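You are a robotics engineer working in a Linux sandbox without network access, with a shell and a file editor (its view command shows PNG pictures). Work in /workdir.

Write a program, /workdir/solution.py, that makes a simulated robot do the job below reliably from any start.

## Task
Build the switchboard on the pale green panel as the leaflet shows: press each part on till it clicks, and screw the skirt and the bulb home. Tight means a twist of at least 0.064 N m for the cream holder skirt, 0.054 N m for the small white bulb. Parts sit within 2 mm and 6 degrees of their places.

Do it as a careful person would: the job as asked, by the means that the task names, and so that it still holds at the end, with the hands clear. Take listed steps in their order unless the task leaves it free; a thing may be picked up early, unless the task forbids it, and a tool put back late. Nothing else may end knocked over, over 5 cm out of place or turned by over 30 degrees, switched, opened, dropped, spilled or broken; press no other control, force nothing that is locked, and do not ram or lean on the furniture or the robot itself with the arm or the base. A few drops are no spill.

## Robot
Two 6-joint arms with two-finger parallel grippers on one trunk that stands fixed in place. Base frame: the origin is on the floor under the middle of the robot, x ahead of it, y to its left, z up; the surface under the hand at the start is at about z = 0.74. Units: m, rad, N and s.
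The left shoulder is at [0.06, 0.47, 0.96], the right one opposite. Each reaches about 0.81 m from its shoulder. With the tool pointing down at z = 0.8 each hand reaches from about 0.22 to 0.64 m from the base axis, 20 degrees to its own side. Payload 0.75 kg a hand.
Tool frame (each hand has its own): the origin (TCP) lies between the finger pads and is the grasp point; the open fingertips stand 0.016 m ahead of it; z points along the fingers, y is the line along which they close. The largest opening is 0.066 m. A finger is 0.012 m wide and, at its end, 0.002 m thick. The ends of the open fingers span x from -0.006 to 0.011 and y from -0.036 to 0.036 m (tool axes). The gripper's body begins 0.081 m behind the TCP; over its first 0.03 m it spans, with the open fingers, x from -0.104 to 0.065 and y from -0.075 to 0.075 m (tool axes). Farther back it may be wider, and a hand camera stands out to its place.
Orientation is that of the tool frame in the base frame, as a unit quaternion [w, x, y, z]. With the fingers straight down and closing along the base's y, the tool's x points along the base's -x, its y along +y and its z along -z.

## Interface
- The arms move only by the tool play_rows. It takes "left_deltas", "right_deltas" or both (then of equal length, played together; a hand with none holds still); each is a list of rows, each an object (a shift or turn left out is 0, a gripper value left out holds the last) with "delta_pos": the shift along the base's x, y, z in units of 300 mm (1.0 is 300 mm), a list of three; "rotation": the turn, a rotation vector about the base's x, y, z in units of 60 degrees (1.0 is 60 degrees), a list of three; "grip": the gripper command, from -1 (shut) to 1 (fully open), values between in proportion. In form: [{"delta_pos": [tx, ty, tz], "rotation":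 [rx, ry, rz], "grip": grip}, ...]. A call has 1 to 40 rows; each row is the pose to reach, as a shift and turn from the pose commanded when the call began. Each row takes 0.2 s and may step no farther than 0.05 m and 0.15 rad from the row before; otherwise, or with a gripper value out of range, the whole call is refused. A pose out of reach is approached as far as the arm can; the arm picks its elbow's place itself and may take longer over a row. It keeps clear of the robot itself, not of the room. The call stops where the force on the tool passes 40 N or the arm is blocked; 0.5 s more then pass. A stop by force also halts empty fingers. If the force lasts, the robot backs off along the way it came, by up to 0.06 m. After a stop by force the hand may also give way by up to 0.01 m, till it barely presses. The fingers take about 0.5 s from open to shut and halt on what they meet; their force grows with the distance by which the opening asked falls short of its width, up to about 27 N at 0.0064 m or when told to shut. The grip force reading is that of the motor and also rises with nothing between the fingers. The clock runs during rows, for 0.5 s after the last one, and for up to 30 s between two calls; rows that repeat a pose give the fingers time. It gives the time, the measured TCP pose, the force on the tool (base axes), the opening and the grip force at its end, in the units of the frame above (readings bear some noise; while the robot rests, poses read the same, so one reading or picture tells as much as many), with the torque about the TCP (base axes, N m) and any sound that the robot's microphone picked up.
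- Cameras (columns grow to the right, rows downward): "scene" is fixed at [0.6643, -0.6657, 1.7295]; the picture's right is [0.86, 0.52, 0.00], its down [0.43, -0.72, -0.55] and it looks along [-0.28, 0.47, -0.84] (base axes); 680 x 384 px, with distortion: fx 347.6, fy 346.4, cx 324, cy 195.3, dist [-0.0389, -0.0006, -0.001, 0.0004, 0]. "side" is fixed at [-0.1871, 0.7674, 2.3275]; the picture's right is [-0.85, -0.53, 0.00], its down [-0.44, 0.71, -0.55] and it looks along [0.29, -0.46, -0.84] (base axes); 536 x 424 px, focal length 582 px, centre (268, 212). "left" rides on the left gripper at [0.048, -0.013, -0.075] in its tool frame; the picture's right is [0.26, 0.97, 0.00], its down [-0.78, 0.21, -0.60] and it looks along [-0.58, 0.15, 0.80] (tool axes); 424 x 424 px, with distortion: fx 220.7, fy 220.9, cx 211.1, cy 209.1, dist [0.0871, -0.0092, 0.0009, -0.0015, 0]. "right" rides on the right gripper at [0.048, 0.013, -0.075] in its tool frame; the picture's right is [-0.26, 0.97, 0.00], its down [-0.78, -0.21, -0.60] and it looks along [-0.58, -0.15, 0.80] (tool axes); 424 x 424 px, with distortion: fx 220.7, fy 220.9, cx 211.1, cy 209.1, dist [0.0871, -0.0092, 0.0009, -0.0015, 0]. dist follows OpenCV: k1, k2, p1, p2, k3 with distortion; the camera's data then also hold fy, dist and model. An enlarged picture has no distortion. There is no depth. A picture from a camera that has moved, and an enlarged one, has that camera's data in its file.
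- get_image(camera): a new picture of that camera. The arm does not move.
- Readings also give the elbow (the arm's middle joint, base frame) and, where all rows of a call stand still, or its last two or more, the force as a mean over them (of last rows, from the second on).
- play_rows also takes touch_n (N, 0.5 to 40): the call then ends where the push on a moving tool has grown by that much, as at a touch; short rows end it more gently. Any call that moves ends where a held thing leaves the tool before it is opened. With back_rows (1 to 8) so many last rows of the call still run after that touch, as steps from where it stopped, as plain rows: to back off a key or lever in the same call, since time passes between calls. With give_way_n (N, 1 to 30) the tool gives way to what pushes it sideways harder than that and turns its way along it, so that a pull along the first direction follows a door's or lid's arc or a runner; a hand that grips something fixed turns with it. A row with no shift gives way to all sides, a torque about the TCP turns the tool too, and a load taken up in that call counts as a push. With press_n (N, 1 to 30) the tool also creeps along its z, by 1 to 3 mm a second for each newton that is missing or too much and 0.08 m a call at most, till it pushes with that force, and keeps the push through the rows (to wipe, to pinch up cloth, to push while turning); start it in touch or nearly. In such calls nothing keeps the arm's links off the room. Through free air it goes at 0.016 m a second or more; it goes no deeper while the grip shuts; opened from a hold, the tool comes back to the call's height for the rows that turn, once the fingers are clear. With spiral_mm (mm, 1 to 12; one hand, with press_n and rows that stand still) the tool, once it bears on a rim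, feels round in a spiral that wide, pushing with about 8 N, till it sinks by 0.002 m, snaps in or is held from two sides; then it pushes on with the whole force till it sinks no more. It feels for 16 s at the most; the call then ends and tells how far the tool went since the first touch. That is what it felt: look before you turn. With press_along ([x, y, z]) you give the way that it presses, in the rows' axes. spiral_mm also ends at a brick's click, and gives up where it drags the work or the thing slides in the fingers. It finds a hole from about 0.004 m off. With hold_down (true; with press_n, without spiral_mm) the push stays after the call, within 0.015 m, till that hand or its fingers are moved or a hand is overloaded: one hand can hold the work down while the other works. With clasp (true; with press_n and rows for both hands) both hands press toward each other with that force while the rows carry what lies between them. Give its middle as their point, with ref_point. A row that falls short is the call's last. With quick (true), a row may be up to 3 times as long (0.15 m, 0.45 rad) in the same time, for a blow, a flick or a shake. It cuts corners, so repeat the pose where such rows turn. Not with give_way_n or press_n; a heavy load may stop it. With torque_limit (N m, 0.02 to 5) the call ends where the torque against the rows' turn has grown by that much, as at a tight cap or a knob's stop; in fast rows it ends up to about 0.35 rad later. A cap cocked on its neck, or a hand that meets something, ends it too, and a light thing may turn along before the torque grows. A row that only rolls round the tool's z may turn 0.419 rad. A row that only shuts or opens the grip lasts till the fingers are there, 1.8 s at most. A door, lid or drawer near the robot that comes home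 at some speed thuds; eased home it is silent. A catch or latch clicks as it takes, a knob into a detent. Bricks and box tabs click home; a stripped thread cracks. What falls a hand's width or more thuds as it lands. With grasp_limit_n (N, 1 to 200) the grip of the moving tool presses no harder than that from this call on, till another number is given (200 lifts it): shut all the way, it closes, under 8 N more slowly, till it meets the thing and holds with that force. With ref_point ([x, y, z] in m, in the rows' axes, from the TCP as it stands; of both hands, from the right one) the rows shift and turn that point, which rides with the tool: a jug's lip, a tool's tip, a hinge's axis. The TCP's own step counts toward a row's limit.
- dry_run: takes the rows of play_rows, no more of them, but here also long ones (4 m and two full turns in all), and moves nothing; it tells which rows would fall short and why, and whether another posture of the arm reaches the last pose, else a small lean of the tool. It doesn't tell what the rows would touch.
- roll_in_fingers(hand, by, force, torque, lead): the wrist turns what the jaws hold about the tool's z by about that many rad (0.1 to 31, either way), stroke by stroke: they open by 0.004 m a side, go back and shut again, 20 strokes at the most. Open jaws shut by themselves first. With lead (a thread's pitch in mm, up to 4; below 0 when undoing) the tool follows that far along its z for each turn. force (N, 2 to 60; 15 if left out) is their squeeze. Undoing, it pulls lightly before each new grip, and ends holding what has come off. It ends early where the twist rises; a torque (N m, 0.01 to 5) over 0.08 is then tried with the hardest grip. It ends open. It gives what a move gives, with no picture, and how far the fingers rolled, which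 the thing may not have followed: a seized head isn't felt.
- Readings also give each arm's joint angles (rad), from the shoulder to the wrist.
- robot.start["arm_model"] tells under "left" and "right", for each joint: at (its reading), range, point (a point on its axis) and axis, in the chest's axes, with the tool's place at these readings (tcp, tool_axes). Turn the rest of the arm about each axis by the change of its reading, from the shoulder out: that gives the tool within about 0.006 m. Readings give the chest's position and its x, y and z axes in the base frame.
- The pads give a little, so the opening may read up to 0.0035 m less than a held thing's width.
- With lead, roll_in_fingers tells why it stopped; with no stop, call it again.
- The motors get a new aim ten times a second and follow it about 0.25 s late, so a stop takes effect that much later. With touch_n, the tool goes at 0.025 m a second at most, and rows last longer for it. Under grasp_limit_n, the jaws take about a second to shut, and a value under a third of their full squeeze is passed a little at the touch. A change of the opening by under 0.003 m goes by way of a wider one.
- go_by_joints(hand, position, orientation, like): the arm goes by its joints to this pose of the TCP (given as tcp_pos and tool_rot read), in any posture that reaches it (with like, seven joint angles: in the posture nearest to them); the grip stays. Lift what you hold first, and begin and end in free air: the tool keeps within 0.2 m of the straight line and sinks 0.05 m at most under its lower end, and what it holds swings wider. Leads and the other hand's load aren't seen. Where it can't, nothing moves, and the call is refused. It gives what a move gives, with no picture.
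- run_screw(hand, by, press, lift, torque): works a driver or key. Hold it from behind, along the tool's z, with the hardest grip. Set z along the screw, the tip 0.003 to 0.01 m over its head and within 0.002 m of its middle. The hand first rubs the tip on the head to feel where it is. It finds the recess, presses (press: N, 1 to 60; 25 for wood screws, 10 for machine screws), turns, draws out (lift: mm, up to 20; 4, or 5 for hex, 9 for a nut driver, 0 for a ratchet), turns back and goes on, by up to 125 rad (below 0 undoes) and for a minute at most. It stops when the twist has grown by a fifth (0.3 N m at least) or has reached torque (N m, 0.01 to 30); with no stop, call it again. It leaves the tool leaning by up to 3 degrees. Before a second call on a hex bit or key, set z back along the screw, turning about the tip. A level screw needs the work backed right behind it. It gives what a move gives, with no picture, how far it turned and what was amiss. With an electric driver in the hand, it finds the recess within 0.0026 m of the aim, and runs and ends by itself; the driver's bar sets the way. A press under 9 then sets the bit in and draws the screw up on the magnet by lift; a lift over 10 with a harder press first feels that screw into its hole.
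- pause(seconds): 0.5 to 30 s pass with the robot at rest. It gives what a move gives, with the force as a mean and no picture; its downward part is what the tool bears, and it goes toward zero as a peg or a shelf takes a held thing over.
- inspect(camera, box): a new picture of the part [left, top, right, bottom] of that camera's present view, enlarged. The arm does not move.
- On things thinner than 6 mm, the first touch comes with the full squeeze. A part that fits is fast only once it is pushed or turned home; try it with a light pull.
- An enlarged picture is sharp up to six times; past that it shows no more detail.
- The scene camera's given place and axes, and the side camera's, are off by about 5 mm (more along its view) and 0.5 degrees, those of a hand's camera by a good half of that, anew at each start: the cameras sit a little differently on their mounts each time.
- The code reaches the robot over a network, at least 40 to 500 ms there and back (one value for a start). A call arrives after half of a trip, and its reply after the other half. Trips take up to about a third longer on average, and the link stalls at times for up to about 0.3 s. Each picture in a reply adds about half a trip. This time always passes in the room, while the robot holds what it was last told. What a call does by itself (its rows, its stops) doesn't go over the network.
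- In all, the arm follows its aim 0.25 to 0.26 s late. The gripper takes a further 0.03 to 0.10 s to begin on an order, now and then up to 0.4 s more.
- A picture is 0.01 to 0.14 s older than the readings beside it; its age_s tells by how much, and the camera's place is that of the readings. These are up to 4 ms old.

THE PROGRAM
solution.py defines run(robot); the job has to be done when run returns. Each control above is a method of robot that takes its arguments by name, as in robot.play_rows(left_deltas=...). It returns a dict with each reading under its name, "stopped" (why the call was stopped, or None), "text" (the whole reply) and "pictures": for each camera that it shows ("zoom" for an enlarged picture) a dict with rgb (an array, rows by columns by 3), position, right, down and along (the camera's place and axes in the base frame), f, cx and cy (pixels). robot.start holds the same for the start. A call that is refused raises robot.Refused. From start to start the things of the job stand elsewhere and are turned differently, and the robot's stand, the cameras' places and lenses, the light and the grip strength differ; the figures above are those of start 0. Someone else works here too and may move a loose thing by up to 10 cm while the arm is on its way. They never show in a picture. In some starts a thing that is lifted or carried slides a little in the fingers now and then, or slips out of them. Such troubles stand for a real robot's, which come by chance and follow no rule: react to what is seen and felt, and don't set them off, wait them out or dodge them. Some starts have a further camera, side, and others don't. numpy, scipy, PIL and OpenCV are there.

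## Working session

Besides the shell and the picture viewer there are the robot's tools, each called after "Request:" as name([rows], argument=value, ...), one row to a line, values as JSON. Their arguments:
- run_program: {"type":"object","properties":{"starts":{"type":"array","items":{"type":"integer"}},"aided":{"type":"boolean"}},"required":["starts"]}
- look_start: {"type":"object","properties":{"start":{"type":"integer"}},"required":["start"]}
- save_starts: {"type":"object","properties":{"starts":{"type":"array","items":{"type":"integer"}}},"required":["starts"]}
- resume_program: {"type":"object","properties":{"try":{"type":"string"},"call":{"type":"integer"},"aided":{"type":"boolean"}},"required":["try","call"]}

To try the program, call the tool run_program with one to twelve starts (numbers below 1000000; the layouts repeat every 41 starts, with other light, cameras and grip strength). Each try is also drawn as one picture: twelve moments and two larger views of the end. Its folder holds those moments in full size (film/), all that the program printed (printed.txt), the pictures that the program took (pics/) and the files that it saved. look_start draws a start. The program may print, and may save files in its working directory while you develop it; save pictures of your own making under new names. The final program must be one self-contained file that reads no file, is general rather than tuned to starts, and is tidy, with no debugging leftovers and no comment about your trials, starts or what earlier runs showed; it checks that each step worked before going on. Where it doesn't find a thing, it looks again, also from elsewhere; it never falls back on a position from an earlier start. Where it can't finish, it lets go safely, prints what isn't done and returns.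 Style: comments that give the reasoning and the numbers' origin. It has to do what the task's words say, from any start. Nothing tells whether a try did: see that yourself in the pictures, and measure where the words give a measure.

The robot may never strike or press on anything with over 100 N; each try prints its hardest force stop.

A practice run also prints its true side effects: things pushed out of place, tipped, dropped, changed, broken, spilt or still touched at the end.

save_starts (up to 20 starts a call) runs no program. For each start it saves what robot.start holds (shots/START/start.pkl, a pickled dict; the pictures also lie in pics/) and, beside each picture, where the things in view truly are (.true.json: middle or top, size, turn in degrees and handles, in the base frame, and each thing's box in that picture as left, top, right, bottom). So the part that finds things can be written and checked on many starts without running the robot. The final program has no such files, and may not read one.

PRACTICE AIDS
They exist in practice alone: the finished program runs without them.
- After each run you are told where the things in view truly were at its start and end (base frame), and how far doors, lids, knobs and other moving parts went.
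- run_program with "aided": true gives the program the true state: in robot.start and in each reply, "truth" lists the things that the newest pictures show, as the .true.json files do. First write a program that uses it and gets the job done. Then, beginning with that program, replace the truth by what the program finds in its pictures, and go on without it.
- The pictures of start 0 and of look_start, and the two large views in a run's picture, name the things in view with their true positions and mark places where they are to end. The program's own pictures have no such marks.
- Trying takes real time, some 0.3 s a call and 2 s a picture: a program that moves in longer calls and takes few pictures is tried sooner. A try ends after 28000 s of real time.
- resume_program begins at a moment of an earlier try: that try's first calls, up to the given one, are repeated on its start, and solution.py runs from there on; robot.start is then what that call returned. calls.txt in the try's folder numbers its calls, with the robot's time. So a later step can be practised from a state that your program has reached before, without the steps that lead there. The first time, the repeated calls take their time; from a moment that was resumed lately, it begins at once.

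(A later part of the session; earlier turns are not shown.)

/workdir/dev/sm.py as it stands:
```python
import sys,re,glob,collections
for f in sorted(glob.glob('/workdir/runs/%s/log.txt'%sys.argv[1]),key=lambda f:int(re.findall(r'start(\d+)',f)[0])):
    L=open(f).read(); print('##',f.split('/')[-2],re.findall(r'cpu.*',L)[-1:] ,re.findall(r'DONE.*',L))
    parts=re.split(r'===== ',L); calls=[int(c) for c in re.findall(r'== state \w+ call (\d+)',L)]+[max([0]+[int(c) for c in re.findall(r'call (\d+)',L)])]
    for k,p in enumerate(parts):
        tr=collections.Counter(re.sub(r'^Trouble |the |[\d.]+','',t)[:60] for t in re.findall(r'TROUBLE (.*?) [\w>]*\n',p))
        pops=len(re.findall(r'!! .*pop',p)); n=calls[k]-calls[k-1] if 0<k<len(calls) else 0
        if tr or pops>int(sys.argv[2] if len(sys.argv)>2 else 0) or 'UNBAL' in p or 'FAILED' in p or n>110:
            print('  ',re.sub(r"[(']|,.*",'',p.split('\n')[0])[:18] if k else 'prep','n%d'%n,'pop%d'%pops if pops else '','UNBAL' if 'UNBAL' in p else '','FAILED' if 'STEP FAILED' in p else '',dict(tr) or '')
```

```bash
cd /workdir && cat src/d_table.py src/e_room.py; cat dev/why.py dev/m_job.py dev/harness.py
```

```text
# ---------------------------------------------------------------------------------------------
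# The parts
# ---------------------------------------------------------------------------------------------

def screw(x, y, z, radius):
    return sweep(["brass", (radius, z + 0.3), (0, z + 0.5)], (x, y))


def plate(colour, x, y, z, *half):
    return sweep([colour, (*half, z + 0.1), (*np.zeros(len(half)), z + 0.11)], (x, y))


class Kind:
    """A sort of part.

    `folds` tells how many turns about z leave it the same, `bands` (half length, half width,
    from z, to z; the best first) where the fingers hold it, `blocks` what takes up room, and
    `tilts` the angles by which it may lie tipped over sideways. All lengths in mm.
    """

    def __init__(self, sweeps, folds, bands, blocks, tilts=(90,)):
        self.shape = Shape(*sweeps)
        self.shape.sample_faces()
        self.colour = sweeps[0][1][1]
        self.turns = frame(spin(2, np.arange(folds) * 2 * np.pi / folds))
        self.bands, self.blocks = np.atleast_2d(bands) * MM, np.array(blocks) * MM
        self.rests = [np.eye(3)] + [spin(0, tilt * DEG) for tilt in tilts]

    def solids(self, pose):
        return [Solid(pose, (-x, -y, low), (x, y, high), self.shape.rounded)
                for x, y, low, high in self.blocks]


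def fuse_base(colour):
    return Kind([sweep([colour, (0, 0, 0), (24.9, 11.4, 0), (26.9, 13.4, 2), (26.9, 13.4, 19),
                        (22.9, 9.3, 19), (20.9, 7.3, 17), (20.9, 7.3, 8), (0, 0, 8)]),
                 screw(24.9, 0, 19, 1.8), screw(-24.9, 0, 19, 1.8)],
                2, (26.9, 13.4, 2, 19), [(26.9, 13.4, 0, 19)], (90, 180))


def fuse_carrier(colour):
    return Kind([sweep([colour, (0, 0, 0), (18.6, 5, 0), (20.6, 7, 2), (20.6, 7, 11), (21.9, 11.4, 11.01),
                        (21.9, 11.4, 24), (19.9, 9.4, 26), (0, 0, 26)])],
                2, (21.9, 11.4, 11, 24), [(20.6, 7, 0, 11), (21.9, 11.4, 11, 26)], (90, 64, 180))


def part_kinds():
    """The parts' shapes, as fitted to close pictures of them. x runs along the long side."""
    sides = (1, -1)
    return {
        "breaker": Kind(
            [sweep(["black", (0, 0, 0), (27.8, 13.8, 0), (29.8, 15.8, 2), (29.8, 15.8, 25.4),
                    (28.3, 14.3, 26.8), (12.9, 12.9, 26.8), (12.9, 12.9, 33), (10.9, 10.9, 35),
                    (3.7, 7.9, 35), "red", (3.7, 7.9, 41.4), (2.7, 6.7, 43), (0, 0, 43)]),
             *(screw(22 * a, 7 * b, 26.8, 2.6) for a in sides for b in sides)],
            2, (29.8, 15.8, 2, 25), [(29.8, 15.8, 0, 27), (13, 13, 27, 43)]),
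        "white base": fuse_base("white"), "brown base": fuse_base("brown"),
        "white carrier": fuse_carrier("white"), "brown carrier": fuse_carrier("brown"),
        "switch": Kind(
            [sweep(["cream", (0, 0, 0), (20.2, 10.1, 0), (21.8, 11.9, 1.8), (21.8, 11.9, 17.3),
                    (20.2, 10.1, 19), (12.8, 6.9, 19), "blue", (12.8, 6.9, 22), (10.9, 4.9, 24), (0, 0, 24)])],
            2, (21.8, 11.9, 2, 17), [(21.8, 11.9, 0, 19), (13, 7, 19, 24)]),
        "bush": Kind(
            [sweep(["black", (0, 0), (5, 0), (7, 1.8), (7, 16), (6, 17), (3.5, 17), (3.5, 3), (0, 3)])],
            24, (6.8, 6.8, 2, 16), [(7, 7, 0, 17)], (90, 180)),
        "regulator": Kind(
            [sweep(["grey", (0, 0, 0), (20.8, 20.8, 0), (22.8, 22.8, 2), (22.8, 22.8, 22.2),
                    (21.6, 21.6, 23.6), (0, 0, 23.6)]),
             sweep(["steel", (3, 23.6), (3, 32), (1, 34), (0, 34)])],
            4, (22.8, 22.8, 2, 22), [(22.8, 22.8, 0, 24), (3, 3, 24, 34)]),
        "lamp body": Kind(
            [sweep(["black", (0, 0), (7, 0), (8.8, 1.8), (8.8, 17), (5.6, 17),
                    "steel", (5.6, 23), (3.8, 25), (0, 25)])],
            24, (8.9, 8.9, 2, 16.5), [(8.9, 8.9, 0, 17), (5.6, 5.6, 17, 25)]),
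        "knob": Kind(
            [sweep(["black", (0, 10), (3.2, 10), (3.2, 2), (5.2, 0), (12.3, 0), (12.3, 13.7), (10.5, 16.2),
                    (7.5, 16.2), "steel", (0, 16.2)])],
            24, (12.3, 12.3, 0, 14), [(12.3, 12.3, 0, 16)], (90, 180)),
        "lens": Kind(
            [sweep(["red", (0, 8), (5.8, 8), (5.8, 2), (7.8, 0), (8.85, 0), (8.85, 12.7), (8.2, 14.4),
                    (6.5, 15.8), (3.5, 16.7), (0, 17)])],
            24, (9, 9, 0, 13), [(9, 9, 0, 17)], (90, 120, 180)),
        "holder": Kind(
            [sweep(["white", (0, 0), (25, 0), (27, 2), (27, 14), (13.8, 14), "brass", (15.7, 16), (15.7, 38.2),
                    (15.4, 38.2), (13.6, 36.1), (13.6, 16), "black", (4, 16), "brass", (0, 16)])],
            24, [(15.7, 15.7, 18, 36), (27, 27, 5, 14)],
            [(27, 27, 0, 14), (15.7, 15.7, 14, 38.2)], (113, 180)),
        "outlet base": Kind(
            [sweep(["black", (0, 0, 0), (19.9, 19.9, 0), (21.8, 21.8, 1.9), (21.8, 21.8, 13),
                    (17.8, 17.8, 13), (17.8, 17.8, 18), (15.8, 15.8, 20), (0, 0, 20)]),
             *(plate("brass", 0, 9 * s, 20, 5, 3) for s in sides),
             *(screw(11 * s, 0, 20, 2.5) for s in sides)],
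            2, (21.8, 21.8, 2, 13), [(21.8, 21.8, 0, 13), (17.8, 17.8, 13, 20)], (90, 180)),
        "skirt": Kind(
            [sweep(["cream", (18.5, 0), (22.8, 0), (20.9, 24.1), (20, 25), (16.5, 25), (16.5, 2), (18.5, 0)])],
            24, (22, 22, 5, 20), [(22.4, 22.4, 0, 25)], (94, 180)),
        "cover": Kind(
            [sweep(["white", (0, 0, 7), (18, 18, 7), (18, 18, 2), (20, 20, 0), (21.9, 21.9, 0),
                    (21.9, 21.9, 10.4), (20.4, 20.4, 12), (0, 0, 12)]),
             *(plate("black", 0, 6.4 * s, 12, 4, 1) for s in sides),
             *(plate("black", 0, 9.4 * s, 12, 2.6) for s in sides)],
            2, (21.9, 21.9, 0, 10.5), [(21.9, 21.9, 0, 12)], (90, 180)),
        "bulb": Kind(
            [sweep(["steel", (0, 0), (10, 0), (12.8, 2.1), (12.8, 20.6), "white", (14.7, 27.3), (20.1, 41.3),
                    (22.1, 47.9), (22.4, 54.9), (20.2, 62.1), (15.4, 68.5), (8.6, 72.8), (0, 74.6)])],
            24, (22.5, 22.5, 46, 54.5), [(13, 13, 0, 26), (18, 18, 26, 36), (22.5, 22.5, 36, 64),
                                         (18, 18, 64, 74.6)], (79,)),
    }
# ---------------------------------------------------------------------------------------------
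# Clearances
# ---------------------------------------------------------------------------------------------

def box_points(low, high, spacing):
    """Points on the faces of a box."""
    axes = [np.linspace(a, b, int(np.ceil((b - a) / spacing)) + 1) for a, b in zip(low, high)]
    points = np.stack(np.meshgrid(*axes, indexing="ij"), -1).reshape(-1, 3)
    return points[((points == low) | (points == high)).any(1)]


def finger_points():
    points = []
    for z in (16, 13, 10, 7, 4, 0, -4, -8, -13, -18, -24, -30, -37, -45, -53, -64):
        left, right, inner, outer = finger_section(z)
        for x in np.linspace(left, right, 3 if z > -10 else 5):
            points += [(x, inner, z), (x, outer, z)]
    return np.array(points) * MM


FINGER = finger_points()
# Rail, motor, the camera housings on either side, and the wrist (tool frame, mm).
HAND_BODY = np.vstack([box_points(low, high, 16) for low, high in (
    ((-22, -75, -100), (22, 75, -77)), ((-39, -25, -135), (29, 25, -85)),
    ((-105, -23, -135), (-58, 23, -91)), ((36, -25, -94), (61, 25, -70)),
    ((-40, -40, -200), (40, 40, -168)))]) * MM


def fingers_at(opening):
    one = FINGER + [0, opening / 2, 0]
    return np.vstack([one, one * [1, -1, 1]])


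def hand_at(opening):
    return np.vstack([fingers_at(opening), HAND_BODY])


def clearance(poses, points, solids, enough=0.03):
    """For each pose, the least distance of the points that it carries from the solids."""
    poses = np.asarray(poses).reshape(-1, 4, 4)
    least = np.full(len(poses), float(enough))
    if not len(poses):
        return least
    # Points are taken in small bunches, and only bunches near a solid are looked at closely.
    _, bunch = np.unique(np.floor(points / 0.045), axis=0, return_inverse=True)
    members = [points[bunch.ravel() == k] for k in range(bunch.max() + 1)]
    middles = np.array([m.mean(0) for m in members])
    radii = np.array([np.linalg.norm(m - c, axis=1).max() for m, c in zip(members, middles)])
    placed = carry(poses, middles)
    for solid in solids:
        near = solid.distance(placed) - radii < least[:, None]
        for k in np.flatnonzero(near.any(0)):
            which = np.flatnonzero(near[:, k])
            closest = solid.distance(carry(poses[which], members[k])).min(1)
            least[which] = np.minimum(least[which], closest)
    return least


def aimed_poses(arm, target, distances, rng, count=2500, widest=55 * DEG):
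    """Joint angles from which the hand's camera sees the target just beyond the fingertips.

    Also gives the tool poses and the lines of sight.
    """
    azimuth, slant = rng.uniform(-np.pi, np.pi, count), widest * rng.uniform(0, 1, count)
    sight_turn = spin(2, azimuth) @ spin(1, -slant) @ spin(2, rng.uniform(-np.pi, np.pi, count))
    # This line of sight, 12 degrees from the fingers' own direction, is free of them.
    rotation = sight_turn @ DOWNWARD @ spin(1, 12 * DEG)
    sight = -sight_turn[..., 2]
    eye = target - sight * rng.uniform(*distances, (count, 1))
    tools = frame(rotation, eye - rotation @ arm.mount[:3, 3])
    q = arm.joints_for(tools)
    good = (arm.room(q) > 0.02) & (np.abs(q[:, 3]) < 1.4)
    return q[good], tools[good], sight[good]


# What stands fixed round the panel: corners in its frame (mm), from pictures laid on that frame.
FIXTURES = {"table": ((-900, -1200, -200), (900, 1200, -23)),
            "board": ((-95, -524, -40), (195, 316, -14)),
            "corner blocks": ((-72, -243, -30), (131, 36, -1)),
            "panel": ((-62, -233, -30), (121, 26, 0)),
            "rims": ((-55, -223, 0), (111, 15, 4.2)),
            "nest 1": ((16, 141, -20), (69, 167, -8)),
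            "nest 2": ((16, 208, -20), (69, 234, -8)),
            "cup": ((123, -409, -20), (161, -371, 4.5))}
TABLE_CORNERS = np.array([(-172, -700), (420, 495)]) * MM
# The robot's stand and the arms' feet, grown by the room that the robot itself keeps from them.
STAND = [Solid(np.eye(4), (-0.4, -0.8, 0), (0.19, 0.8, 0.835)),
         Solid(np.eye(4), (-0.09, 0.32, 0), (0.21, 0.62, 0.86), True),
         Solid(np.eye(4), (-0.09, -0.62, 0), (0.21, -0.32, 0.86), True)]
# The leaflet is an A3 sheet that leans back by 30 degrees behind the board, turned a little.
LEAFLET = Shape(sweep(["white", (0, 0, 0), (0.6, 210, 0), (0.6, 210, 297), (0, 0, 297)]))
# What it hides, with 3 mm to spare and with the prop behind it.
LEAFLET_BLOCK = loft([[(back, 214, z), (-3, 214, z), (-3, -214, z), (back, -214, z)]
                      for back, z in ((0, -4), (150, 85), (2, 301))]).reshape(-1, 4, 3)


def leaflet_pose(panel, yaw=0.0, aside=0.0):
    return panel @ frame(spin(2, yaw) @ spin(1, 30 * DEG), (0.247, aside - 0.1, -0.019))


class Thing:
    """A part that has been seen."""

    def __init__(self, name, kind, pose, quality=1.0):
        self.name, self.kind, self.pose, self.quality = name, kind, pose, quality
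        self.examined = self.seated = self.clicked = False

    @property
    def middle(self):
        return carry(self.pose, self.kind.shape.middle[None])[0]

    @property
    def corners(self):
        return carry(self.pose, self.kind.shape.corners)


class Room:
    """All that is known to stand on the table."""

    def __init__(self, panel):
        self.panel, self.things = panel, []
        # Until it has been measured, the leaflet may be this much nearer or farther to a side.
        self.leaflet, self.leaflet_doubt = leaflet_pose(panel), np.array([25, 45, 0]) * MM
        # Until the parts have been found, the room up to the top of a standing bulb is taboo.
        self.unseen = [Solid(np.eye(4), (0, -1, 0), (1, 1, BOARD_Z + 85 * MM))]

    def fixtures(self):
        return {name: Solid(self.panel, np.array(low) * MM, np.array(high) * MM, name == "cup")
                for name, (low, high) in FIXTURES.items()}

    def loose(self):
        return [thing for thing in self.things if not thing.seated]

    def is_covered(self, thing):
        """Whether another part sits on this one."""
        offsets = [(other.pose - thing.pose)[:3, 3] for other in self.things if other.seated]
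        return any(np.hypot(x, y) < 5 * MM < z for x, y, z in offsets)

    def move_panel(self, motion, point, share=1.0):
        """Shift the panel and what sits on it, on the level, by a share of a motion seen at a point."""
        rotation = spin(2, share * turn_vector(motion[:3, :3])[2])
        shift = share * (carry(motion, point[None])[0] - point) * [1, 1, 0]
        level = frame(rotation, point + shift - rotation @ point)
        for thing in self.things:
            if thing.seated:
                thing.pose = level @ thing.pose
        self.panel = level @ self.panel

    def solids(self, arm, without=None):
        """What this arm has to keep clear of, the other arm's parking place included."""
        ys = sorted(-arm.side * np.array([0.4, 0.8]))
        return (list(self.fixtures().values()) + STAND + self.unseen
                + [Solid(np.eye(4), (-0.1, ys[0], 0.93), (0.44, ys[1], 1.5)),
                   Solid(self.leaflet, (-0.001, -0.212, -0.01) - self.leaflet_doubt,
                         (0.1, 0.212, 0.3) + self.leaflet_doubt)]
                + [s for t in self.things if t is not without for s in t.kind.solids(t.pose)])

    def floor(self, points):
        """The height of what bears a part above each of the points."""
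        local = (points - self.panel[:3, 3]) @ self.panel[:3, :3] / MM
        heights = np.full(points.shape[:-1], -np.inf)
        for name, (low, high) in FIXTURES.items():
            over = ((local[..., :2] > low[:2]) & (local[..., :2] < high[:2])).all(-1)
            if name in ("table", "board", "panel"):
                heights = np.where(over, np.maximum(heights, high[2]), heights)
        return self.panel[2, 3] + heights * MM

    def screens(self, without=None):
        """The faces of the leaflet and of the seated parts, which hide what is behind them."""
        return np.vstack([carry_faces(self.leaflet, LEAFLET_BLOCK)]
                         + [carry_faces(t.pose, t.kind.shape.faces) for t in self.things
                            if t.seated and t is not without])
import sys,os,re; sys.path.insert(0,'/workdir/dev'); os.chdir('/tmp')
import glob
for _f in sorted(glob.glob('/workdir/src/*.py')): exec(compile(open(_f).read(),_f,'exec'))
exec(open('/workdir/dev/harness.py').read())
def log(*a): print(*a)
def load(p): return restore(None,'/workdir/runs/'+p)
def loadview(p):
    d,poses=pickle.load(open(glob.glob('/workdir/runs/'+p)[0],'rb')); v=View.__new__(View); v.__dict__.update(d); return v,poses
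def run(robot):
    import resource
    robot=Counted(robot); failed=[]
    try:
        if RESUME: job=restore(robot,'/workdir/runs/'+RESUME)
        else:
            job=Job(robot); job.prepare()
        for k in SUB:
            step=STEPS[k]
            if any(STEPS[j].seat==step.seat for j in failed): continue
            dump(job,'%02d'%k); log('=====',k,tuple(step[:2]))
            try: job.do_step(step)
            except Trouble as e:
                log('STEP FAILED',e); failed.append(k); job.due-=job.loose_catches; job.stand_clear()
                if job.hold or len(failed)>2: raise
        dump(job,'end'); job.stand_clear(); print('DONE',failed,job.doubts); log('DONE',failed,job.doubts)
    except Exception as e:
        log(traceback.format_exc()); print('FAILED',failed,repr(e)[:100])
    log('cpu %.0f real %.0f rss %.0f'%(time.process_time(),time.time()-ST['t0'],resource.getrusage(0).ru_maxrss/1e3))
import pickle,time,os,sys,traceback,io
np.set_printoptions(precision=2,suppress=True,linewidth=200)
LOG=open('log.txt','w'); ST=dict(n=0,calls=0,t=0,t0=time.time())
def log(*a): print(*a,file=LOG,flush=True)
def draw(shape,pose,v,im,screens=None):
    ids,m=shape.outline(carry(inverse(pose),v.eye[None])[0]); p=carry(pose,shape.edge_points[ids]); k=~hidden(p,v.eye,v.screens if screens is None else screens)
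    for a,w in zip(v.project(p[k])[0],m[k]): cv2.circle(im,tuple(np.round(a.clip(-999,999)*16).astype(int)),12,(255,0,255) if w>.5 else (0,255,255),-1,cv2.LINE_AA,4)
def show(tag,view,items,*words,screens=None):
    ST['n']+=1; im=view.rgb.copy(); name='%03d_%s'%(ST['n'],tag)
    for s,p in items: draw(s,p,view,im,screens)
    cv2.imwrite('ov_'+name+'.jpg',im[...,::-1],[1,88]); log('   ',name,*words)
    pickle.dump(({k:x for k,x in view.__dict__.items() if k not in('tensor','odds')},[p for _,p in items]),open('v_'+name+'.pkl','wb'))
def show_found(job,views,found):
    words=['%s %.0f q%.2f (%.0f %.0f)'%(f.name,angle_between(f.pose[:3,2],UP)/DEG,f.quality,*f.middle[:2]*1e3) for f in found]
    for k,v in enumerate(views): show('see' if len(views)<3 else 'survey',v,[(f.kind.shape,f.pose) for f in found if v.contains(v.project(f.middle)[0],-30)],*(['; '.join(words)] if k==0 else [])) if k==0 or len(views)<3 else pickle.dump(({k:x for k,x in v.__dict__.items() if k not in('tensor','odds')},[]),open('v_%03d_survey%02d.pkl'%(ST['n'],k),'wb'))
def change(a,b,shape): return '%s %s'%((carry(b,shape.middle[None])-carry(a,shape.middle[None]))[0]*1e3,turn_vector(b[:3,:3]@a[:3,:3].T)/DEG)
def extra(reply):
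    return [l[:150] for l in reply['text'].split('\n') if not l.startswith(('left_','right_','chest','time','stops so far')) and 'joints allow' not in l]
def state(arm,grasp,seat,tag):
    d=inverse(seat)@arm.pose@inverse(grasp); log('    ',tag,(seat[:3,:3]@d[:3,3])*1e3,turn_vector(d[:3,:3])/DEG,arm.force,'%.1f'%(arm.width*1e3),extra(arm.reply))
def where():
    tb=sys.exc_info()[2]; fr=traceback.extract_tb(tb) if tb else traceback.extract_stack()
    return '>'.join(f.name for f in fr if f.filename.endswith('solution.py') and f.name not in('run','persist','<lambda>','do_step','f','where','play','follow','advance'))
class Counted:
    def __init__(s,r): s.r=r; s.start=r.start; s.Refused=r.Refused
    def __getattr__(s,n):
        def f(**k):
            if time.time()-ST['t0']>globals().get('CAP',3300): raise SystemError('dev time cap')
            out=getattr(s.r,n)(**k); ST['calls']+=1; ST['t']=out.get('time',ST['t'])
            if out.get('stopped') or 'heard' in out['text']: log('  !! call',ST['calls'],where(),extra(out))
            return out
        return f
def dump(job,tag):
    for a in job.arms: a.reply={k:x for k,x in a.reply.items() if k!='pictures'}
    b=io.BytesIO(); dd={k:x for k,x in job.__dict__.items() if k not in('kinds','planner','part','hold')}
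    def pack(o):
        if isinstance(o,Counted): return ('robot',)
        if isinstance(o,Kind): return ('kind',next(n for n,k in job.kinds.items() if k is o))
        if isinstance(o,(Room,Thing,Solid)): return ('obj',type(o).__name__,{k:pack(x) for k,x in o.__dict__.items()})
        if isinstance(o,Arm): return ('arm',o.name)
        if isinstance(o,list): return ('list',[pack(x) for x in o])
        return ('raw',o)
    pickle.dump((ST['calls'],{a.name:{k:pack(x) for k,x in a.__dict__.items()} for a in job.arms},{k:pack(x) for k,x in dd.items()}),open('state_%s.pkl'%tag,'wb'))
    log('== state',tag,'call',ST['calls'],'t %.0f real %.0f'%(ST['t'],time.time()-ST['t0']))
def restore(robot,path):
    ST['calls'],arms,dd=pickle.load(open(path,'rb')); job=Job.__new__(Job); job.kinds=part_kinds(); A={n:Arm.__new__(Arm) for n in arms}
    def un(p):
        if p[0]=='robot': return robot
        if p[0]=='kind': return job.kinds[p[1]]
        if p[0]=='arm': return A[p[1]]
        if p[0]=='list': return [un(x) for x in p[1]]
        if p[0]=='obj': c=globals()[p[1]]; o=c.__new__(c); o.__dict__.update({k:un(x) for k,x in p[2].items()}); return o
        return p[1]
    for n,d in arms.items(): A[n].__dict__.update({k:un(x) for k,x in d.items()})
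    job.__dict__.update({k:un(x) for k,x in dd.items()}); return job
TRACE=open('trace.txt','w')
def trace(a):
    print(ST['calls'],a.side,int(sys._getframe(2).f_code.co_name=='press'),*np.round(np.r_[a.aim,a.read,a.force,a.torque,a.width,a.squeeze],5),file=TRACE,flush=True)
```

```bash
cd /workdir && python3 dev/sm.py '023_*' 1 | cut -c1-220
```

```text
## 023_start0 ['cpu 210 real 1573 rss 788'] ['DONE [] []']
   18 bulb n165 pop1   {'Missing holder is not in its seat as it should be': 2}
## 023_start1 ['cpu 353 real 2705 rss 823'] []
   16 skirt n181 pop2   {'Missing holder is not in its seat as it should be': 1}
   18 bulb n379 pop12 UNBAL  {'Missing holder is not in its seat as it should be': 3, 'Missing outlet base is not in its seat as it should be': 1, 'bulb does not come home': 2}
## 023_start4 ['cpu 554 real 2704 rss 560'] []
   8 bush n445   FAILED 
   9 bush n443   FAILED 
   13 lens n131 pop1   {'lens does not go into its seat': 3}
## 023_start5 ['cpu 302 real 2708 rss 864'] []
   11 lamp body n119    
   13 lens n202 pop6 UNBAL  {'seat is not to be made out': 1}
   18 bulb n654 pop7   {'bulb does not come home': 3}
## 023_start7 ['cpu 407 real 2034 rss 611'] []
   9 bush n446   FAILED 
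   12 knob n218    {'knob is not to be found': 1}
   16 skirt n0   FAILED {'no place for skirt as it is held': 6}
## 023_start9 ['cpu 502 real 2266 rss 448'] []
   2 brown base n51    {'brown base is not in fingers': 1}
   8 bush n446   FAILED 
   9 bush n450   FAILED 
   12 knob n57 pop1   {'knob does not go into its seat': 1}
   13 lens n0   FAILED {'no place for lens as it is held': 6}
## 023_start10 ['cpu 533 real 2701 rss 673'] []
   2 brown base n122   FAILED {'brown base is not in fingers': 6}
   8 bush n448   FAILED 
   9 bush n263    
   18 bulb n33 pop1   {'Missing holder is not in its seat as it should be': 1}
## 023_start11 ['cpu 146 real 1356 rss 762'] ['DONE [] []']
   13 lens n90 pop1   {'lens has slid in fingers': 1, 'lens does not go into its seat': 1}
   16 skirt n118 pop1   
   18 bulb n168 pop3   
## 023_start14 ['cpu 327 real 2701 rss 750'] []
   3 white carrier n60 pop1   {'white carrier has slid in fingers': 1}
   8 bush n66   FAILED {'no grasp takes bush to its seat': 6}
   9 bush n66   FAILED {'no grasp takes bush to its seat': 6}
   12 knob n56    {'knob does not go into its seat': 1}
   18 bulb n130 pop4 UNBAL  {'bulb does not come home': 3}
## 023_start15 ['cpu 566 real 2701 rss 680'] []
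   2 brown base n290    {'brown base is not to be found': 1}
   3 white carrier n123   FAILED {'white carrier is not in fingers': 6}
   9 bush n119   FAILED {'no grasp takes bush to its seat': 6}
   12 knob n155    
   16 skirt n195 pop1   
   18 bulb n0    {'bulb is not in fingers as it should be': 3}
```

```bash
cd /workdir && cat dev/st.py; python3 dev/st.py 023_start0 18 'stroke|seated|!!|MEND|TROUBLE|plan|place|in[0-9]|mouth|F[0-9]' | cut -c1-200
```

```text
import sys,re,glob
# usage: st.py RUN STEP REGEX [first last]
L=open('/workdir/runs/%s/log.txt'%sys.argv[1]).read(); p=[p for p in L.split('===== ') if p.startswith(sys.argv[2]+' ')][0]
out=[]
for l in p.split('\n'):
    if re.search(sys.argv[3],l):
        l=re.sub(r' +',' ',l.strip()).replace('[ ','[').replace(' ]',']').replace(' []','').replace("heard: ","").replace("; the commanded pose is now the measured one","").replace('call ','').replace('share ','')
        l=re.sub(r'\[[^\]\']*\]',lambda m:re.sub(r'(\d\.\d)\d+',r'\1',m.group(0)),l) if 'place' not in l else l
        out.append(l[:150])
a,b=(int(sys.argv[4]),int(sys.argv[5])) if len(sys.argv)>4 else (0,60)
print('##',sys.argv[1],sys.argv[2],len(out)); print('\n'.join(out[a:b]))
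## 023_start0 18 44
plan right total 11.0 pinch [0. 0. 50.5] lean 11 in part 90 w 45
place: direct inf via 0.1 + 10.8 [0.49 -0.5 0.76] up 0.2
plan right total 4.8 pinch [0. 0. 50.5] lean 49 in part 30 w 45
mouth [-0.1 -0.5 21.9] [-0.0 -0.2 -0.1] [-12.1 -9.3 -3.4] 42.0
in0 [-0.7 -0.7 18.2] [-0.2 -0.4 -0.0] [-5.5 -4.8 3.9] 42.0
in0 [0.1 0.1 16.4] [-0.0 -0.3 -0.1] [3. 3.2 5.9] 42.0
in0 [0.1 -0.0 15.4] [-0.0 -0.2 -0.0] [4. 3.7 6.6] 42.0
in0 [-0.1 -0.6 12.3] [-0.2 -0.4 -0.0] [-1.7 -0.6 4.8] 42.0
strokes right cost 3.8 lean 0 angle 120
268_seated 0.80 [0.1 -0.0 10.5] [-0.2 -0.0 -0.1]
stroke h 10.5 turned 120 dz -1.1 tw 0.01>0.00 w 43.8 sq 7.8 [-8.1 -4.1 8.4]
270_seated 0.74 [0.2 -0.0 9.0] [-0.2 -0.1 -0.1]
stroke h 9.1 turned 120 dz -1.7 tw -0.02>0.00 w 43.9 sq 8.6 [7.6 3.3 11.1]
272_seated 0.73 [0.0 -0.0 7.8] [-0.1 -0.0 -0.1]
stroke h 7.8 turned 120 dz -1.4 tw 0.04>0.00 w 43.9 sq 8.4 [0.2 -1.3 8.4]
274_seated 0.76 [-0.0 -0.0 6.6] [-0.0 0.1 -0.0]
stroke h 6.6 turned 120 dz -1.5 tw -0.04>-0.01 w 44.0 sq 7.4 [0.8 -0.3 9.7]
276_seated 0.77 [0.0 0.0 5.4] [-0.0 0. -0.]
stroke h 5.5 turned 120 dz -2.0 tw 0.00>0.04 w 43.9 sq 8.2 [-3.4 -1.6 8.9]
278_seated 0.77 [-0.0 0.1 4.1] [0.0 0.1 -0.0]
!! 970 secure>screw_home>stroke>open_to ['pop']
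stroke h 4.2 turned 120 dz -1.5 tw 0.00>0.02 w 43.8 sq 7.9 [-2.2 -1.8 9.6]
280_seated 0.73 [0.0 0.3 3.0] [0.6 -0.1 -0.1]
MEND 1 holder
282_seated 0.70 [0.5 0.2 0.4] [0.0 -0.4 0.0]
TROUBLE Missing the holder is not in its seat as it should be secure>mend>press_again
MEND 1 holder
287_seated 0.68 [0.4 0.2 0.4] [0.0 -0.4 -0.0]
TROUBLE Missing the holder is not in its seat as it should be secure>mend>press_again
MEND 1 holder
292_seated 0.70 [0.5 0.2 0.3] [0.0 -0.6 0.1]
F3 [0. -0. -0.3] [-0. -0. -0.] [-3.9 -3. 7.3]
!! 1022 secure>mend>press_again>press ['snap']
F6 [0.0 -0.0 -0.4] [0.1 -0.0 0.0] [-11.4 -5.5 12.7]
strokes right cost 3.8 lean 0 angle 120
294_seated 0.80 [-0.1 -0.1 3.] [-0.4 0.4 -0.0]
stroke h 3.0 turned 120 dz -1.4 tw -0.02>-0.01 w 43.8 sq 8.6 [1.8 1.3 8.3]
296_seated 0.77 [-0.0 0.2 1.8] [0.2 0.1 -0.1]
!! 1039 secure>screw_home>stroke ['stopped in row 17 (right hand): the torque grew by the amount asked']
stroke h 1.9 turned 75 dz -4.5 tw 0.04>-0.09 w 42.2 sq 7.6 [-5.6 -3.2 -2.6] STOP
298_seated 0.74 [-0.1 0.1 1.2] [0.0 0.4 -0.0]
!! 1047 secure>screw_home>stroke ['stopped in row 3 (right hand): the torque grew by the amount asked']
stroke h 1.2 turned 5 dz -0.8 tw 0.06>-0.06 w 43.3 sq 8.4 [-9.5 -4. -0.6] STOP
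300_seated 0.76 [-0.1 0.0 1.3] [-0.0 0.2 -0.0]
```

```bash
cd /workdir && python3 dev/st.py 023_start14 18 'stroke|seated|!!|MEND|TROUBLE|plan|place|mouth|UNB' | cut -c1-170 | head -120
```

```text
## 023_start14 18 210
plan right total 13.4 pinch [0. 0. 50.5] lean 37 in part 112 w 45
place: direct inf via 0.7 + 9.5 [0.5 -0.32 0.76] up 0.2
plan right total 3.5 pinch [0. 0. 50.5] lean 49 in part 30 w 45
mouth [-0.1 -0.1 22.3] [0.1 0.1 0.1] [-0.6 -1. 4.4] 43.0
strokes right cost 5.8 lean 30 angle 90
283_seated 0.73 [-0.4 -1.1 9.9] [-1.3 0.5 -0.0]
!! 920 secure>screw_home>stroke>open_to ['pop']
stroke h 10.0 turned 90 dz -2.0 tw -0.07>0.17 w 42.7 sq 8.1 [-12.3 -16.3 6.3]
285_seated 0.61 [-0.4 -1.4 9.5] [-1.5 0.7 -0.0]
MEND 1 holder
287_seated 0.65 [-0.0 0.1 0.4] [0.4 -0.2 -0.0]
MEND 1 holder
289_seated 0.64 [-0.0 -0. 0.2] [0.1 -0.3 0.0]
MEND 1 lamp body
MEND 1 lens
291_seated 0.76 [0.2 0.0 -0.8] [0.4 -0.4 0.0]
!! 968 secure>mend>push_home>press ['pop']
!! 972 secure>mend>push_home>press ['stopped in row 1 (right hand): the force on the tool passed its limit at 40 N (the readings are from after the st
MEND 2 outlet base
293_seated 0.85 [0.8 0.0 3.2] [0.0 -0.9 -0.2]
!! 981 secure>mend>press_again>open_to ['pop']
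!! 984 secure>mend>press_again>press ['snap']
MEND 2 cover
295_seated 0.69 [-0.3 0.4 -0.0] [1.0 0.0 0.0]
!! 1003 secure>mend>push_home>press ['pop', 'stopped in row 1 (right hand): the force on the tool passed its limit at 40 N (the readings are from afte
UNBALANCED 3
strokes right cost 5.8 lean 30 angle 90
297_seated 0.73 [-0.3 -1.3 9.4] [-1.4 0.4 -0.0]
stroke h 9.5 turned 90 dz -3.9 tw -0.18>0.25 w 43.0 sq 9.0 [-13.9 -18.4 5.2]
299_seated 0.63 [-0.4 -1.7 8.1] [-2.1 0.5 -0.3]
stroke h 8.2 turned 90 dz -0.4 tw 0.16>0.24 w 43.2 sq 9.0 [-13. -17.1 6.8]
301_seated 0.59 [-0.6 -1.5 7.7] [-1.4 0.8 0.2]
stroke h 7.8 turned 90 dz -2.5 tw -0.13>0.20 w 42.9 sq 9.1 [-12.7 -17.7 6.1]
303_seated 0.60 [-0.4 -1.7 7.] [-1.5 0.7 -0.0]
stroke h 7.0 turned 90 dz -2.3 tw -0.09>0.18 w 42.6 sq 8.2 [-12.7 -17.7 6.7]
305_seated 0.60 [-0.3 -1.6 5.9] [-1.7 0.4 -0.0]
stroke h 5.9 turned 90 dz -2.3 tw 0.24>0.19 w 42.5 sq 8.3 [-14.2 -17.4 5.8]
307_seated 0.63 [-0.3 -1.5 4.9] [-1.6 0.6 -0.0]
stroke h 5.0 turned 90 dz -2.2 tw -0.19>0.19 w 42.9 sq 9.4 [-12.6 -16.8 5.]
309_seated 0.65 [-0.1 -1.3 3.9] [-1.5 0.2 -0.4]
stroke h 4.0 turned 90 dz -1.8 tw -0.08>0.21 w 42.9 sq 9.1 [-13.5 -17.2 5.6]
311_seated 0.59 [-0.1 -1.4 3.0] [-1.5 0.4 -0.0]
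stroke h 3.1 turned 90 dz -2.3 tw 0.17>0.22 w 42.3 sq 8.3 [-9.6 -12.5 6.6]
313_seated 0.59 [-0.2 -1.6 2.5] [-1.6 0.4 -0.0]
stroke h 2.6 turned 90 dz -2.3 tw 0.05>0.22 w 42.7 sq 8.7 [-12.9 -18.5 7.]
315_seated 0.61 [0.1 -1.3 1.1] [-1.6 0.0 -0.4]
stroke h 1.1 turned 90 dz -0.7 tw -0.17>0.28 w 42.7 sq 9.2 [-12.8 -18. 5.5]
317_seated 0.59 [0.0 -1.5 0.8] [-2.0 0.0 -0.1]
stroke h 0.8 turned 90 dz -1.0 tw -0.17>0.30 w 42.9 sq 8.7 [-13.1 -18.4 5.5]
319_seated 0.60 [0.1 -1.2 0.6] [-1.7 -0.1 -0.1]
stroke h 0.7 turned 90 dz -0.4 tw -0.19>0.20 w 42.4 sq 11.4 [-11.6 -15.8 7.2]
321_seated 0.62 [0.0 -1.4 0.9] [-1.7 0.1 -0.2]
stroke h 1.0 turned 90 dz -0.4 tw -0.22>0.29 w 42.6 sq 12.2 [-13.1 -18.4 7.]
323_seated 0.59 [-0.0 -1.3 1.0] [-1.4 0.2 -0.0]
stroke h 1.1 turned 90 dz -0.2 tw 0.10>0.25 w 42.3 sq 14.5 [-12.5 -18.6 6.8]
325_seated 0.57 [0.1 -1.3 0.9] [-1.6 0.0 -0.0]
stroke h 1.0 turned 90 dz 0.1 tw -0.14>0.36 w 42.3 sq 14.8 [-12.2 -18. 6.6]
327_seated 0.58 [0.1 -1.3 0.7] [-1.7 -0.0 -0.0]
stroke h 0.8 turned 90 dz 0.1 tw 0.12>0.22 w 42.2 sq 19.6 [-12.5 -16.5 6.5]
329_seated 0.60 [0.1 -1.0 0.5] [-1.4 -0.0 -0.0]
```

```bash
cd /workdir && python3 dev/st.py 023_start14 18 'stroke|!!|MEND|TROUBLE|plan|place|mouth|UNB' 40 100| cut -c1-150; python3 dev/st.py 023_start5 18 'stroke|!!|MEND|TROUBLE|plan|place|mouth|UNB' 0 70| cut -c1-150
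```

```text
## 023_start14 18 112
stroke h 1.0 turned 90 dz -0.4 tw -0.23>0.28 w 42.4 sq 14.0 [-10.3 -16.2 6.7]
stroke h 1.0 turned 90 dz -0.6 tw -0.17>0.30 w 42.3 sq 14.1 [-13. -17.8 6.5]
stroke h 1.1 turned 90 dz 0.1 tw -0.14>0.30 w 42.3 sq 19.2 [-10. -17.2 5.5]
stroke h 0.7 turned 90 dz 0.2 tw -0.17>0.29 w 42.2 sq 18.9 [-11.2 -15.9 6.4]
TROUBLE Trouble the bulb does not come home secure>screw_home
strokes right cost 5.8 lean 30 angle 90
stroke h 0.9 turned 90 dz -0.6 tw 0.04>0.23 w 42.7 sq 9.3 [-13.8 -17.1 6.8]
stroke h 1.1 turned 90 dz -0.2 tw -0.18>0.28 w 42.8 sq 8.9 [-12. -16. 6.4]
stroke h 1.2 turned 90 dz -1.1 tw 0.01>0.21 w 42.2 sq 11.9 [-12.8 -18. 5.8]
stroke h 1.0 turned 90 dz -1.5 tw 0.02>0.23 w 42.3 sq 12.1 [-13.2 -18.4 5.5]
stroke h 0.9 turned 90 dz 0.0 tw 0.30>0.29 w 42.1 sq 14.0 [-12.5 -16.5 6.3]
stroke h 1.0 turned 90 dz -0.2 tw -0.21>0.29 w 42.4 sq 14.2 [-12.9 -18.2 8.]
stroke h 0.9 turned 90 dz 0.1 tw -0.16>0.27 w 42.0 sq 19.3 [-12.8 -17.9 6.8]
stroke h 0.7 turned 90 dz -0.2 tw -0.19>0.29 w 42.2 sq 19.1 [-13.1 -16.7 7.3]
stroke h 0.6 turned 90 dz 0.2 tw -0.19>0.27 w 42.1 sq 18.5 [-11.3 -16.5 6.8]
stroke h 0.6 turned 90 dz -0.5 tw 0.22>0.20 w 42.4 sq 19.4 [-13.2 -17.8 7.5]
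stroke h 0.4 turned 90 dz -0.9 tw -0.02>0.30 w 42.5 sq 8.7 [-11.4 -15.9 7.1]
stroke h 1.0 turned 90 dz -0.1 tw 0.06>0.24 w 42.8 sq 9.2 [-12.8 -17.3 7.2]
stroke h 1.0 turned 90 dz -0.5 tw -0.19>0.31 w 42.3 sq 12.1 [-13.1 -17.9 6.7]
stroke h 1.0 turned 90 dz -0.5 tw -0.19>0.27 w 42.5 sq 11.1 [-13.4 -17.7 6.3]
stroke h 1.0 turned 90 dz -0.5 tw -0.20>0.28 w 42.5 sq 14.2 [-13.1 -18. 7.2]
stroke h 1.1 turned 90 dz -0.2 tw 0.15>0.31 w 42.4 sq 13.9 [-12. -17. 6.9]
stroke h 1.0 turned 90 dz -0.3 tw -0.16>0.25 w 42.2 sq 19.9 [-12.7 -18.8 7.5]
stroke h 1.0 turned 90 dz 0.0 tw -0.16>0.26 w 42.1 sq 19.1 [-12.4 -18.5 6.7]
stroke h 0.6 turned 90 dz -0.0 tw -0.22>0.29 w 42.2 sq 19.0 [-11.7 -17.7 7.5]
stroke h 0.7 turned 90 dz -0.0 tw 0.01>0.25 w 42.3 sq 19.0 [-12.9 -17.6 7.6]
stroke h 0.6 turned 90 dz -0.3 tw -0.11>0.28 w 42.4 sq 19.7 [-12.7 -17.1 6.9]
stroke h 1.0 turned 90 dz 0.4 tw 0.19>0.29 w 42.1 sq 19.2 [-13.5 -17.4 6.6]
stroke h 0.6 turned 90 dz -0.0 tw 0.24>0.24 w 42.3 sq 19.0 [-12.9 -17.4 6.8]
stroke h 0.6 turned 90 dz -1.0 tw -0.19>0.25 w 42.2 sq 19.5 [-12.6 -18. 7.1]
TROUBLE Trouble the bulb does not come home secure>screw_home
strokes right cost 5.8 lean 30 angle 90
stroke h 0.9 turned 90 dz -0.5 tw -0.16>0.22 w 42.3 sq 9.2 [-12.8 -15.6 6.]
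stroke h 1.3 turned 90 dz -1.6 tw -0.20>0.25 w 42.5 sq 9.3 [-13.8 -17.9 5.6]
stroke h 1.4 turned 90 dz -1.2 tw -0.17>0.18 w 42.4 sq 11.5 [-4.3 -7.7 6.7]
stroke h 1.1 turned 90 dz -1.1 tw -0.14>0.27 w 42.4 sq 12.2 [-11.5 -16.5 5.8]
stroke h 1.0 turned 90 dz 0.2 tw -0.12>0.28 w 42.8 sq 14.9 [-10.5 -17.2 6.7]
stroke h 0.7 turned 90 dz -0.1 tw -0.15>0.26 w 42.1 sq 14.5 [-11.1 -16.2 6.1]
stroke h 1.0 turned 90 dz -0.1 tw 0.25>0.19 w 42.2 sq 19.9 [-13.6 -17. 7.]
stroke h 1.0 turned 90 dz -0.7 tw -0.12>0.22 w 41.8 sq 19.4 [-12.9 -16.9 6.8]
stroke h 1.1 turned 90 dz -0.8 tw -0.02>0.26 w 42.3 sq 19.1 [-11.5 -15.9 5.6]
stroke h 0.9 turned 90 dz -0.5 tw -0.20>0.25 w 42.5 sq 19.4 [-11. -16.2 6.6]
stroke h 1.2 turned 90 dz -1.7 tw -0.20>0.25 w 42.6 sq 19.4 [-13.4 -18.4 6.1]
stroke h 0.8 turned 90 dz 0.1 tw -0.19>0.28 w 42.4 sq 19.1 [-9.5 -14.1 7.1]
stroke h 0.7 turned 90 dz -0.3 tw 0.15>0.25 w 42.3 sq 19.1 [-12.6 -17. 7.2]
stroke h 0.9 turned 90 dz 0.1 tw 0.04>0.25 w 42.3 sq 19.6 [-13.3 -17.4 7.6]
stroke h 0.4 turned 90 dz -0.4 tw -0.05>0.26 w 42.3 sq 20.1 [-13.8 -17.9 6.8]
stroke h 0.9 turned 90 dz -0.0 tw -0.15>0.26 w 42.6 sq 19.0 [-12. -17.1 6.2]
stroke h 0.9 turned 90 dz -0.2 tw -0.14>0.34 w 42.9 sq 19.3 [-11.8 -16.6 6.5]
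stroke h 0.9 turned 90 dz -0.1 tw -0.23>0.25 w 42.5 sq 19.5 [-13.6 -19. 6.2]
stroke h 0.8 turned 90 dz -0.3 tw 0.16>0.24 w 42.6 sq 18.9 [-12.1 -17.6 7.2]
stroke h 0.8 turned 90 dz 0.1 tw -0.22>0.35 w 42.8 sq 19.8 [-11.6 -17.1 6.3]
stroke h 0.9 turned 90 dz -0.4 tw -0.21>0.25 w 42.8 sq 19.6 [-13.4 -18. 7.3]
stroke h 0.8 turned 90 dz 0.1 tw -0.22>0.27 w 42.6 sq 19.8 [-13.3 -17.5 6.4]
stroke h 0.7 turned 90 dz -0.0 tw -0.19>0.26 w 42.7 sq 19.2 [-13.6 -16.7 6.3]
stroke h 0.5 turned 90 dz -0.0 tw -0.24>0.25 w 42.7 sq 19.3 [-13.1 -18.6 6.9]
TROUBLE Trouble the bulb does not come home secure>screw_home
strokes right cost 5.7 lean 30 angle 90
stroke h 0.8 turned 90 dz -0.2 tw -0.03>0.34 w 42.5 sq 8.8 [-11.5 -17.2 6.3]
stroke h 0.8 turned 90 dz -0.7 tw -0.18>0.31 w 42.5 sq 9.5 [-12. -17. 6.7]
## 023_start5 18 117
plan right total 2.0 pinch [0. 0. 50.5] lean 23 in part 23 w 45
mouth [-0.3 0.0 21.5] [0.0 0.6 -0.0] [-3.2 -2.7 -4.] 42.8
strokes right cost 3.8 lean 8 angle 120
!! 994 secure>screw_home>stroke>open_to ['pop']
stroke h 10.3 turned 120 dz -1.8 tw -0.01>0.04 w 42.9 sq 8.6 [-12.8 -13.8 5.2]
MEND 1 holder
!! 1011 secure>mend>press_again>press ['snap']
strokes right cost 3.8 lean 8 angle 120
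!! 1021 secure>screw_home>stroke ['pop']
stroke h 8.9 turned 120 dz -1.6 tw 0.00>0.09 w 42.8 sq 8.5 [-12.6 -13.2 4.1]
MEND 1 holder
!! 1033 secure>mend>press_again>open_to ['snap']
strokes right cost 3.8 lean 8 angle 120
!! 1043 secure>screw_home>stroke ['pop']
stroke h 7.8 turned 120 dz -1.7 tw -0.01>0.04 w 43.0 sq 8.8 [-11.7 -12.3 4.7]
MEND 1 holder
!! 1055 secure>mend>press_again>open_to ['snap']
strokes right cost 3.8 lean 8 angle 120
!! 1065 secure>screw_home>stroke>open_to ['pop']
stroke h 6.5 turned 120 dz -1.5 tw 0.00>0.02 w 42.8 sq 7.5 [-13. -12.7 6.]
MEND 1 holder
!! 1081 secure>mend>press_again>press ['snap']
strokes right cost 3.8 lean 8 angle 120
stroke h 5.4 turned 120 dz -1.4 tw 0.00>0.08 w 42.7 sq 8.4 [-12. -13.7 6.1]
!! 1098 secure>screw_home>stroke ['pop']
stroke h 3.6 turned 120 dz -1.9 tw 0.03>0.07 w 42.8 sq 8.7 [-11.5 -13.9 5.6]
MEND 1 holder
!! 1109 secure>mend>press_again>open_to ['snap']
strokes right cost 3.8 lean 8 angle 120
!! 1118 secure>screw_home>stroke>open_to ['pop']
stroke h 2.8 turned 120 dz -1.0 tw -0.03>0.07 w 42.8 sq 8.8 [-11.3 -12.9 5.3]
MEND 1 holder
MEND 1 holder
!! 1151 secure>mend>press_again>press ['snap']
!! 1152 secure>mend>press_again>press>relax ['pop']
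MEND 1 lamp body
!! 1162 secure>mend>press_again>press ['snap']
strokes right cost 3.8 lean 8 angle 120
stroke h 3.1 turned 120 dz -1.3 tw -0.04>0.08 w 42.6 sq 8.2 [-11.6 -12.1 4.4]
stroke h 1.5 turned 120 dz -0.9 tw -0.03>0.11 w 42.7 sq 9.6 [-12.2 -14.7 6.5]
stroke h 1.6 turned 120 dz -1.3 tw 0.03>0.12 w 42.6 sq 9.0 [-11.8 -13.7 5.9]
!! 1192 secure>screw_home>stroke ['stopped in row 3 (right hand): the torque grew by the amount asked']
stroke h 1.2 turned 5 dz 2.3 tw 0.01>-0.01 w 42.3 sq 12.3 [-15.8 -11. -1.5] STOP
stroke h 1.1 turned 120 dz -2.0 tw -0.01>0.18 w 42.2 sq 11.6 [-12.2 -13.1 9.3]
stroke h 0.4 turned 120 dz -5.5 tw -0.06>0.13 w 41.5 sq 8.9 [-10.1 -12.3 9.5]
stroke h 0.7 turned 120 dz -5.5 tw 0.05>0.13 w 41.1 sq 7.7 [-11.5 -14.1 8.5]
stroke h 0.9 turned 120 dz -3.4 tw 0.03>0.16 w 41.2 sq 12.7 [-11.1 -13.9 9.5]
stroke h 0.6 turned 120 dz -2.9 tw -0.01>0.16 w 41.2 sq 13.7 [-12.2 -13.3 8.]
stroke h 0.7 turned 120 dz -2.7 tw 0.01>0.14 w 40.9 sq 16.3 [-11.6 -12.8 9.4]
stroke h 0.5 turned 120 dz -2.3 tw 0.01>0.14 w 41.6 sq 19.1 [-11.1 -13. 10.6]
stroke h 0.5 turned 120 dz -1.8 tw -0.02>0.13 w 41.9 sq 18.5 [-10.1 -12.2 10.2]
!! 1281 secure>screw_home>stroke ['stopped in row 24 (right hand): the torque grew by the amount asked']
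stroke h 0.2 turned 115 dz -1.2 tw -0.01>-0.12 w 41.9 sq 19.0 [12.9 12.1 4.5] STOP
stroke h 0.2 turned 120 dz 0.1 tw 0.04>0.18 w 43.1 sq 18.8 [-10.7 -12.3 10.6]
stroke h 0.1 turned 120 dz -1.0 tw -0.04>0.11 w 42.1 sq 18.8 [-10.5 -12.1 9.8]
stroke h 0.5 turned 120 dz 0.1 tw 0.04>0.20 w 43.6 sq 19.7 [-11.2 -11.8 10.3]
stroke h 0.3 turned 120 dz -1.2 tw 0.01>0.19 w 42.2 sq 18.7 [-11.6 -11.8 9.5]
!! 1325 secure>screw_home>stroke ['stopped in row 24 (right hand): the torque grew by the amount asked']
stroke h 0.2 turned 120 dz -0.7 tw 0.04>-0.08 w 42.3 sq 18.3 [5.4 4. 2.2] STOP
stroke h 0.1 turned 120 dz -1.2 tw -0.02>0.20 w 42.7 sq 18.5 [-11. -12.6 9.]
TROUBLE Trouble the bulb does not come home secure>screw_home
strokes right cost 3.8 lean 8 angle 120
stroke h 0.6 turned 120 dz -0.7 tw -0.04>0.07 w 43.8 sq 9.3 [-13.3 -14. 5.4]
stroke h 1.6 turned 120 dz -1.1 tw -0.02>0.07 w 43.7 sq 8.8 [-12.1 -13.7 5.6]
stroke h 1.0 turned 120 dz 0.3 tw 0.04>0.13 w 43.6 sq 12.7 [-11. -13.3 6.9]
stroke h 0.5 turned 120 dz -0.2 tw 0.06>0.14 w 43.2 sq 16.3 [-11.3 -12.7 6.2]
stroke h 0.7 turned 120 dz -0.1 tw 0.03>0.10 w 43.4 sq 14.8 [-12.7 -14. 6.3]
stroke h 0.1 turned 120 dz -0.3 tw 0.04>0.13 w 43.5 sq 8.7 [-12.9 -13.7 5.9]
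stroke h 1.0 turned 120 dz -0.4 tw -0.06>0.14 w 43.1 sq 9.1 [-10.9 -11.7 5.]
stroke h 1.0 turned 120 dz -0.6 tw 0.04>0.16 w 42.9 sq 12.2 [-11.8 -13.1 5.3]
```

```bash
cd /workdir && cat /tmp/t5.py; head -c 600 runs/023_start5/calls.txt; grep -n "^99[0-9]" runs/023_start5/calls.txt | cut -c1-260
```

```text
exec(open('/workdir/dev/why.py').read())
run,a,b=sys.argv[1],int(sys.argv[2]),int(sys.argv[3])
d=np.loadtxt('/workdir/runs/'+run+'/trace.txt'); d=d[(d[:,0]>=a)&(d[:,0]<=b)]
sh=np.array([.06,.47*d[0,1],.96]); R=forward(d[:,9:15],sh); A=forward(d[:,3:9],sh); P=carry(R,PINCH[None])[:,0]; PA=carry(A,PINCH[None])[:,0]
np.set_printoptions(precision=1)
for k in range(len(d)): print(int(d[k,0]),(P[k]-P[0])*1e3,'e',np.round((d[k,9:15]-d[k,3:9])/DEG,2).tolist(),'F',d[k,15:18],'T',d[k,18:21].tolist(),'w %.1f %.0f'%(d[k,21]*1e3,d[k,22]),'lean %.1f'%(angle_between(R[k,:3,2],-UP)/DEG))
1 2.9 s go_by_joints
2 4.9 s go_by_joints
3 9.4 s play_rows
4 9.5 s inspect
5 12.5 s play_rows
6 12.7 s inspect
7 15.6 s play_rows
8 15.7 s inspect
9 18.7 s play_rows
10 18.8 s inspect
11 21.9 s play_rows
12 22.1 s inspect
13 27.6 s play_rows
14 27.7 s inspect
15 30.1 s play_rows
16 30.3 s inspect
17 36.8 s play_rows
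18 36.9 s inspect
19 39.5 s play_rows
20 39.6 s inspect
21 43.9 s play_rows
22 44.1 s inspect
23 50.4 s play_rows
24 50.5 s inspect
25 55.1 s play_rows
26 55.2 s inspect
27 57.5 s play_rows
28 57.6 s inspect
29 65.3 s play_rows
30 72.4 s play_rows
31 72.5 s inspect
32 76.8 s play_990:990 1595.7 s play_rows
991:991 1597.2 s play_rows
992:992 1598.2 s play_rows
993:993 1599.2 s play_rows
994:994 1601.2 s play_rows
995:995 1609.1 s play_rows
996:996 1609.9 s play_rows
997:997 1611.2 s play_rows
998:998 1615.6 s play_rows
999:999 1615.7 s inspect
```

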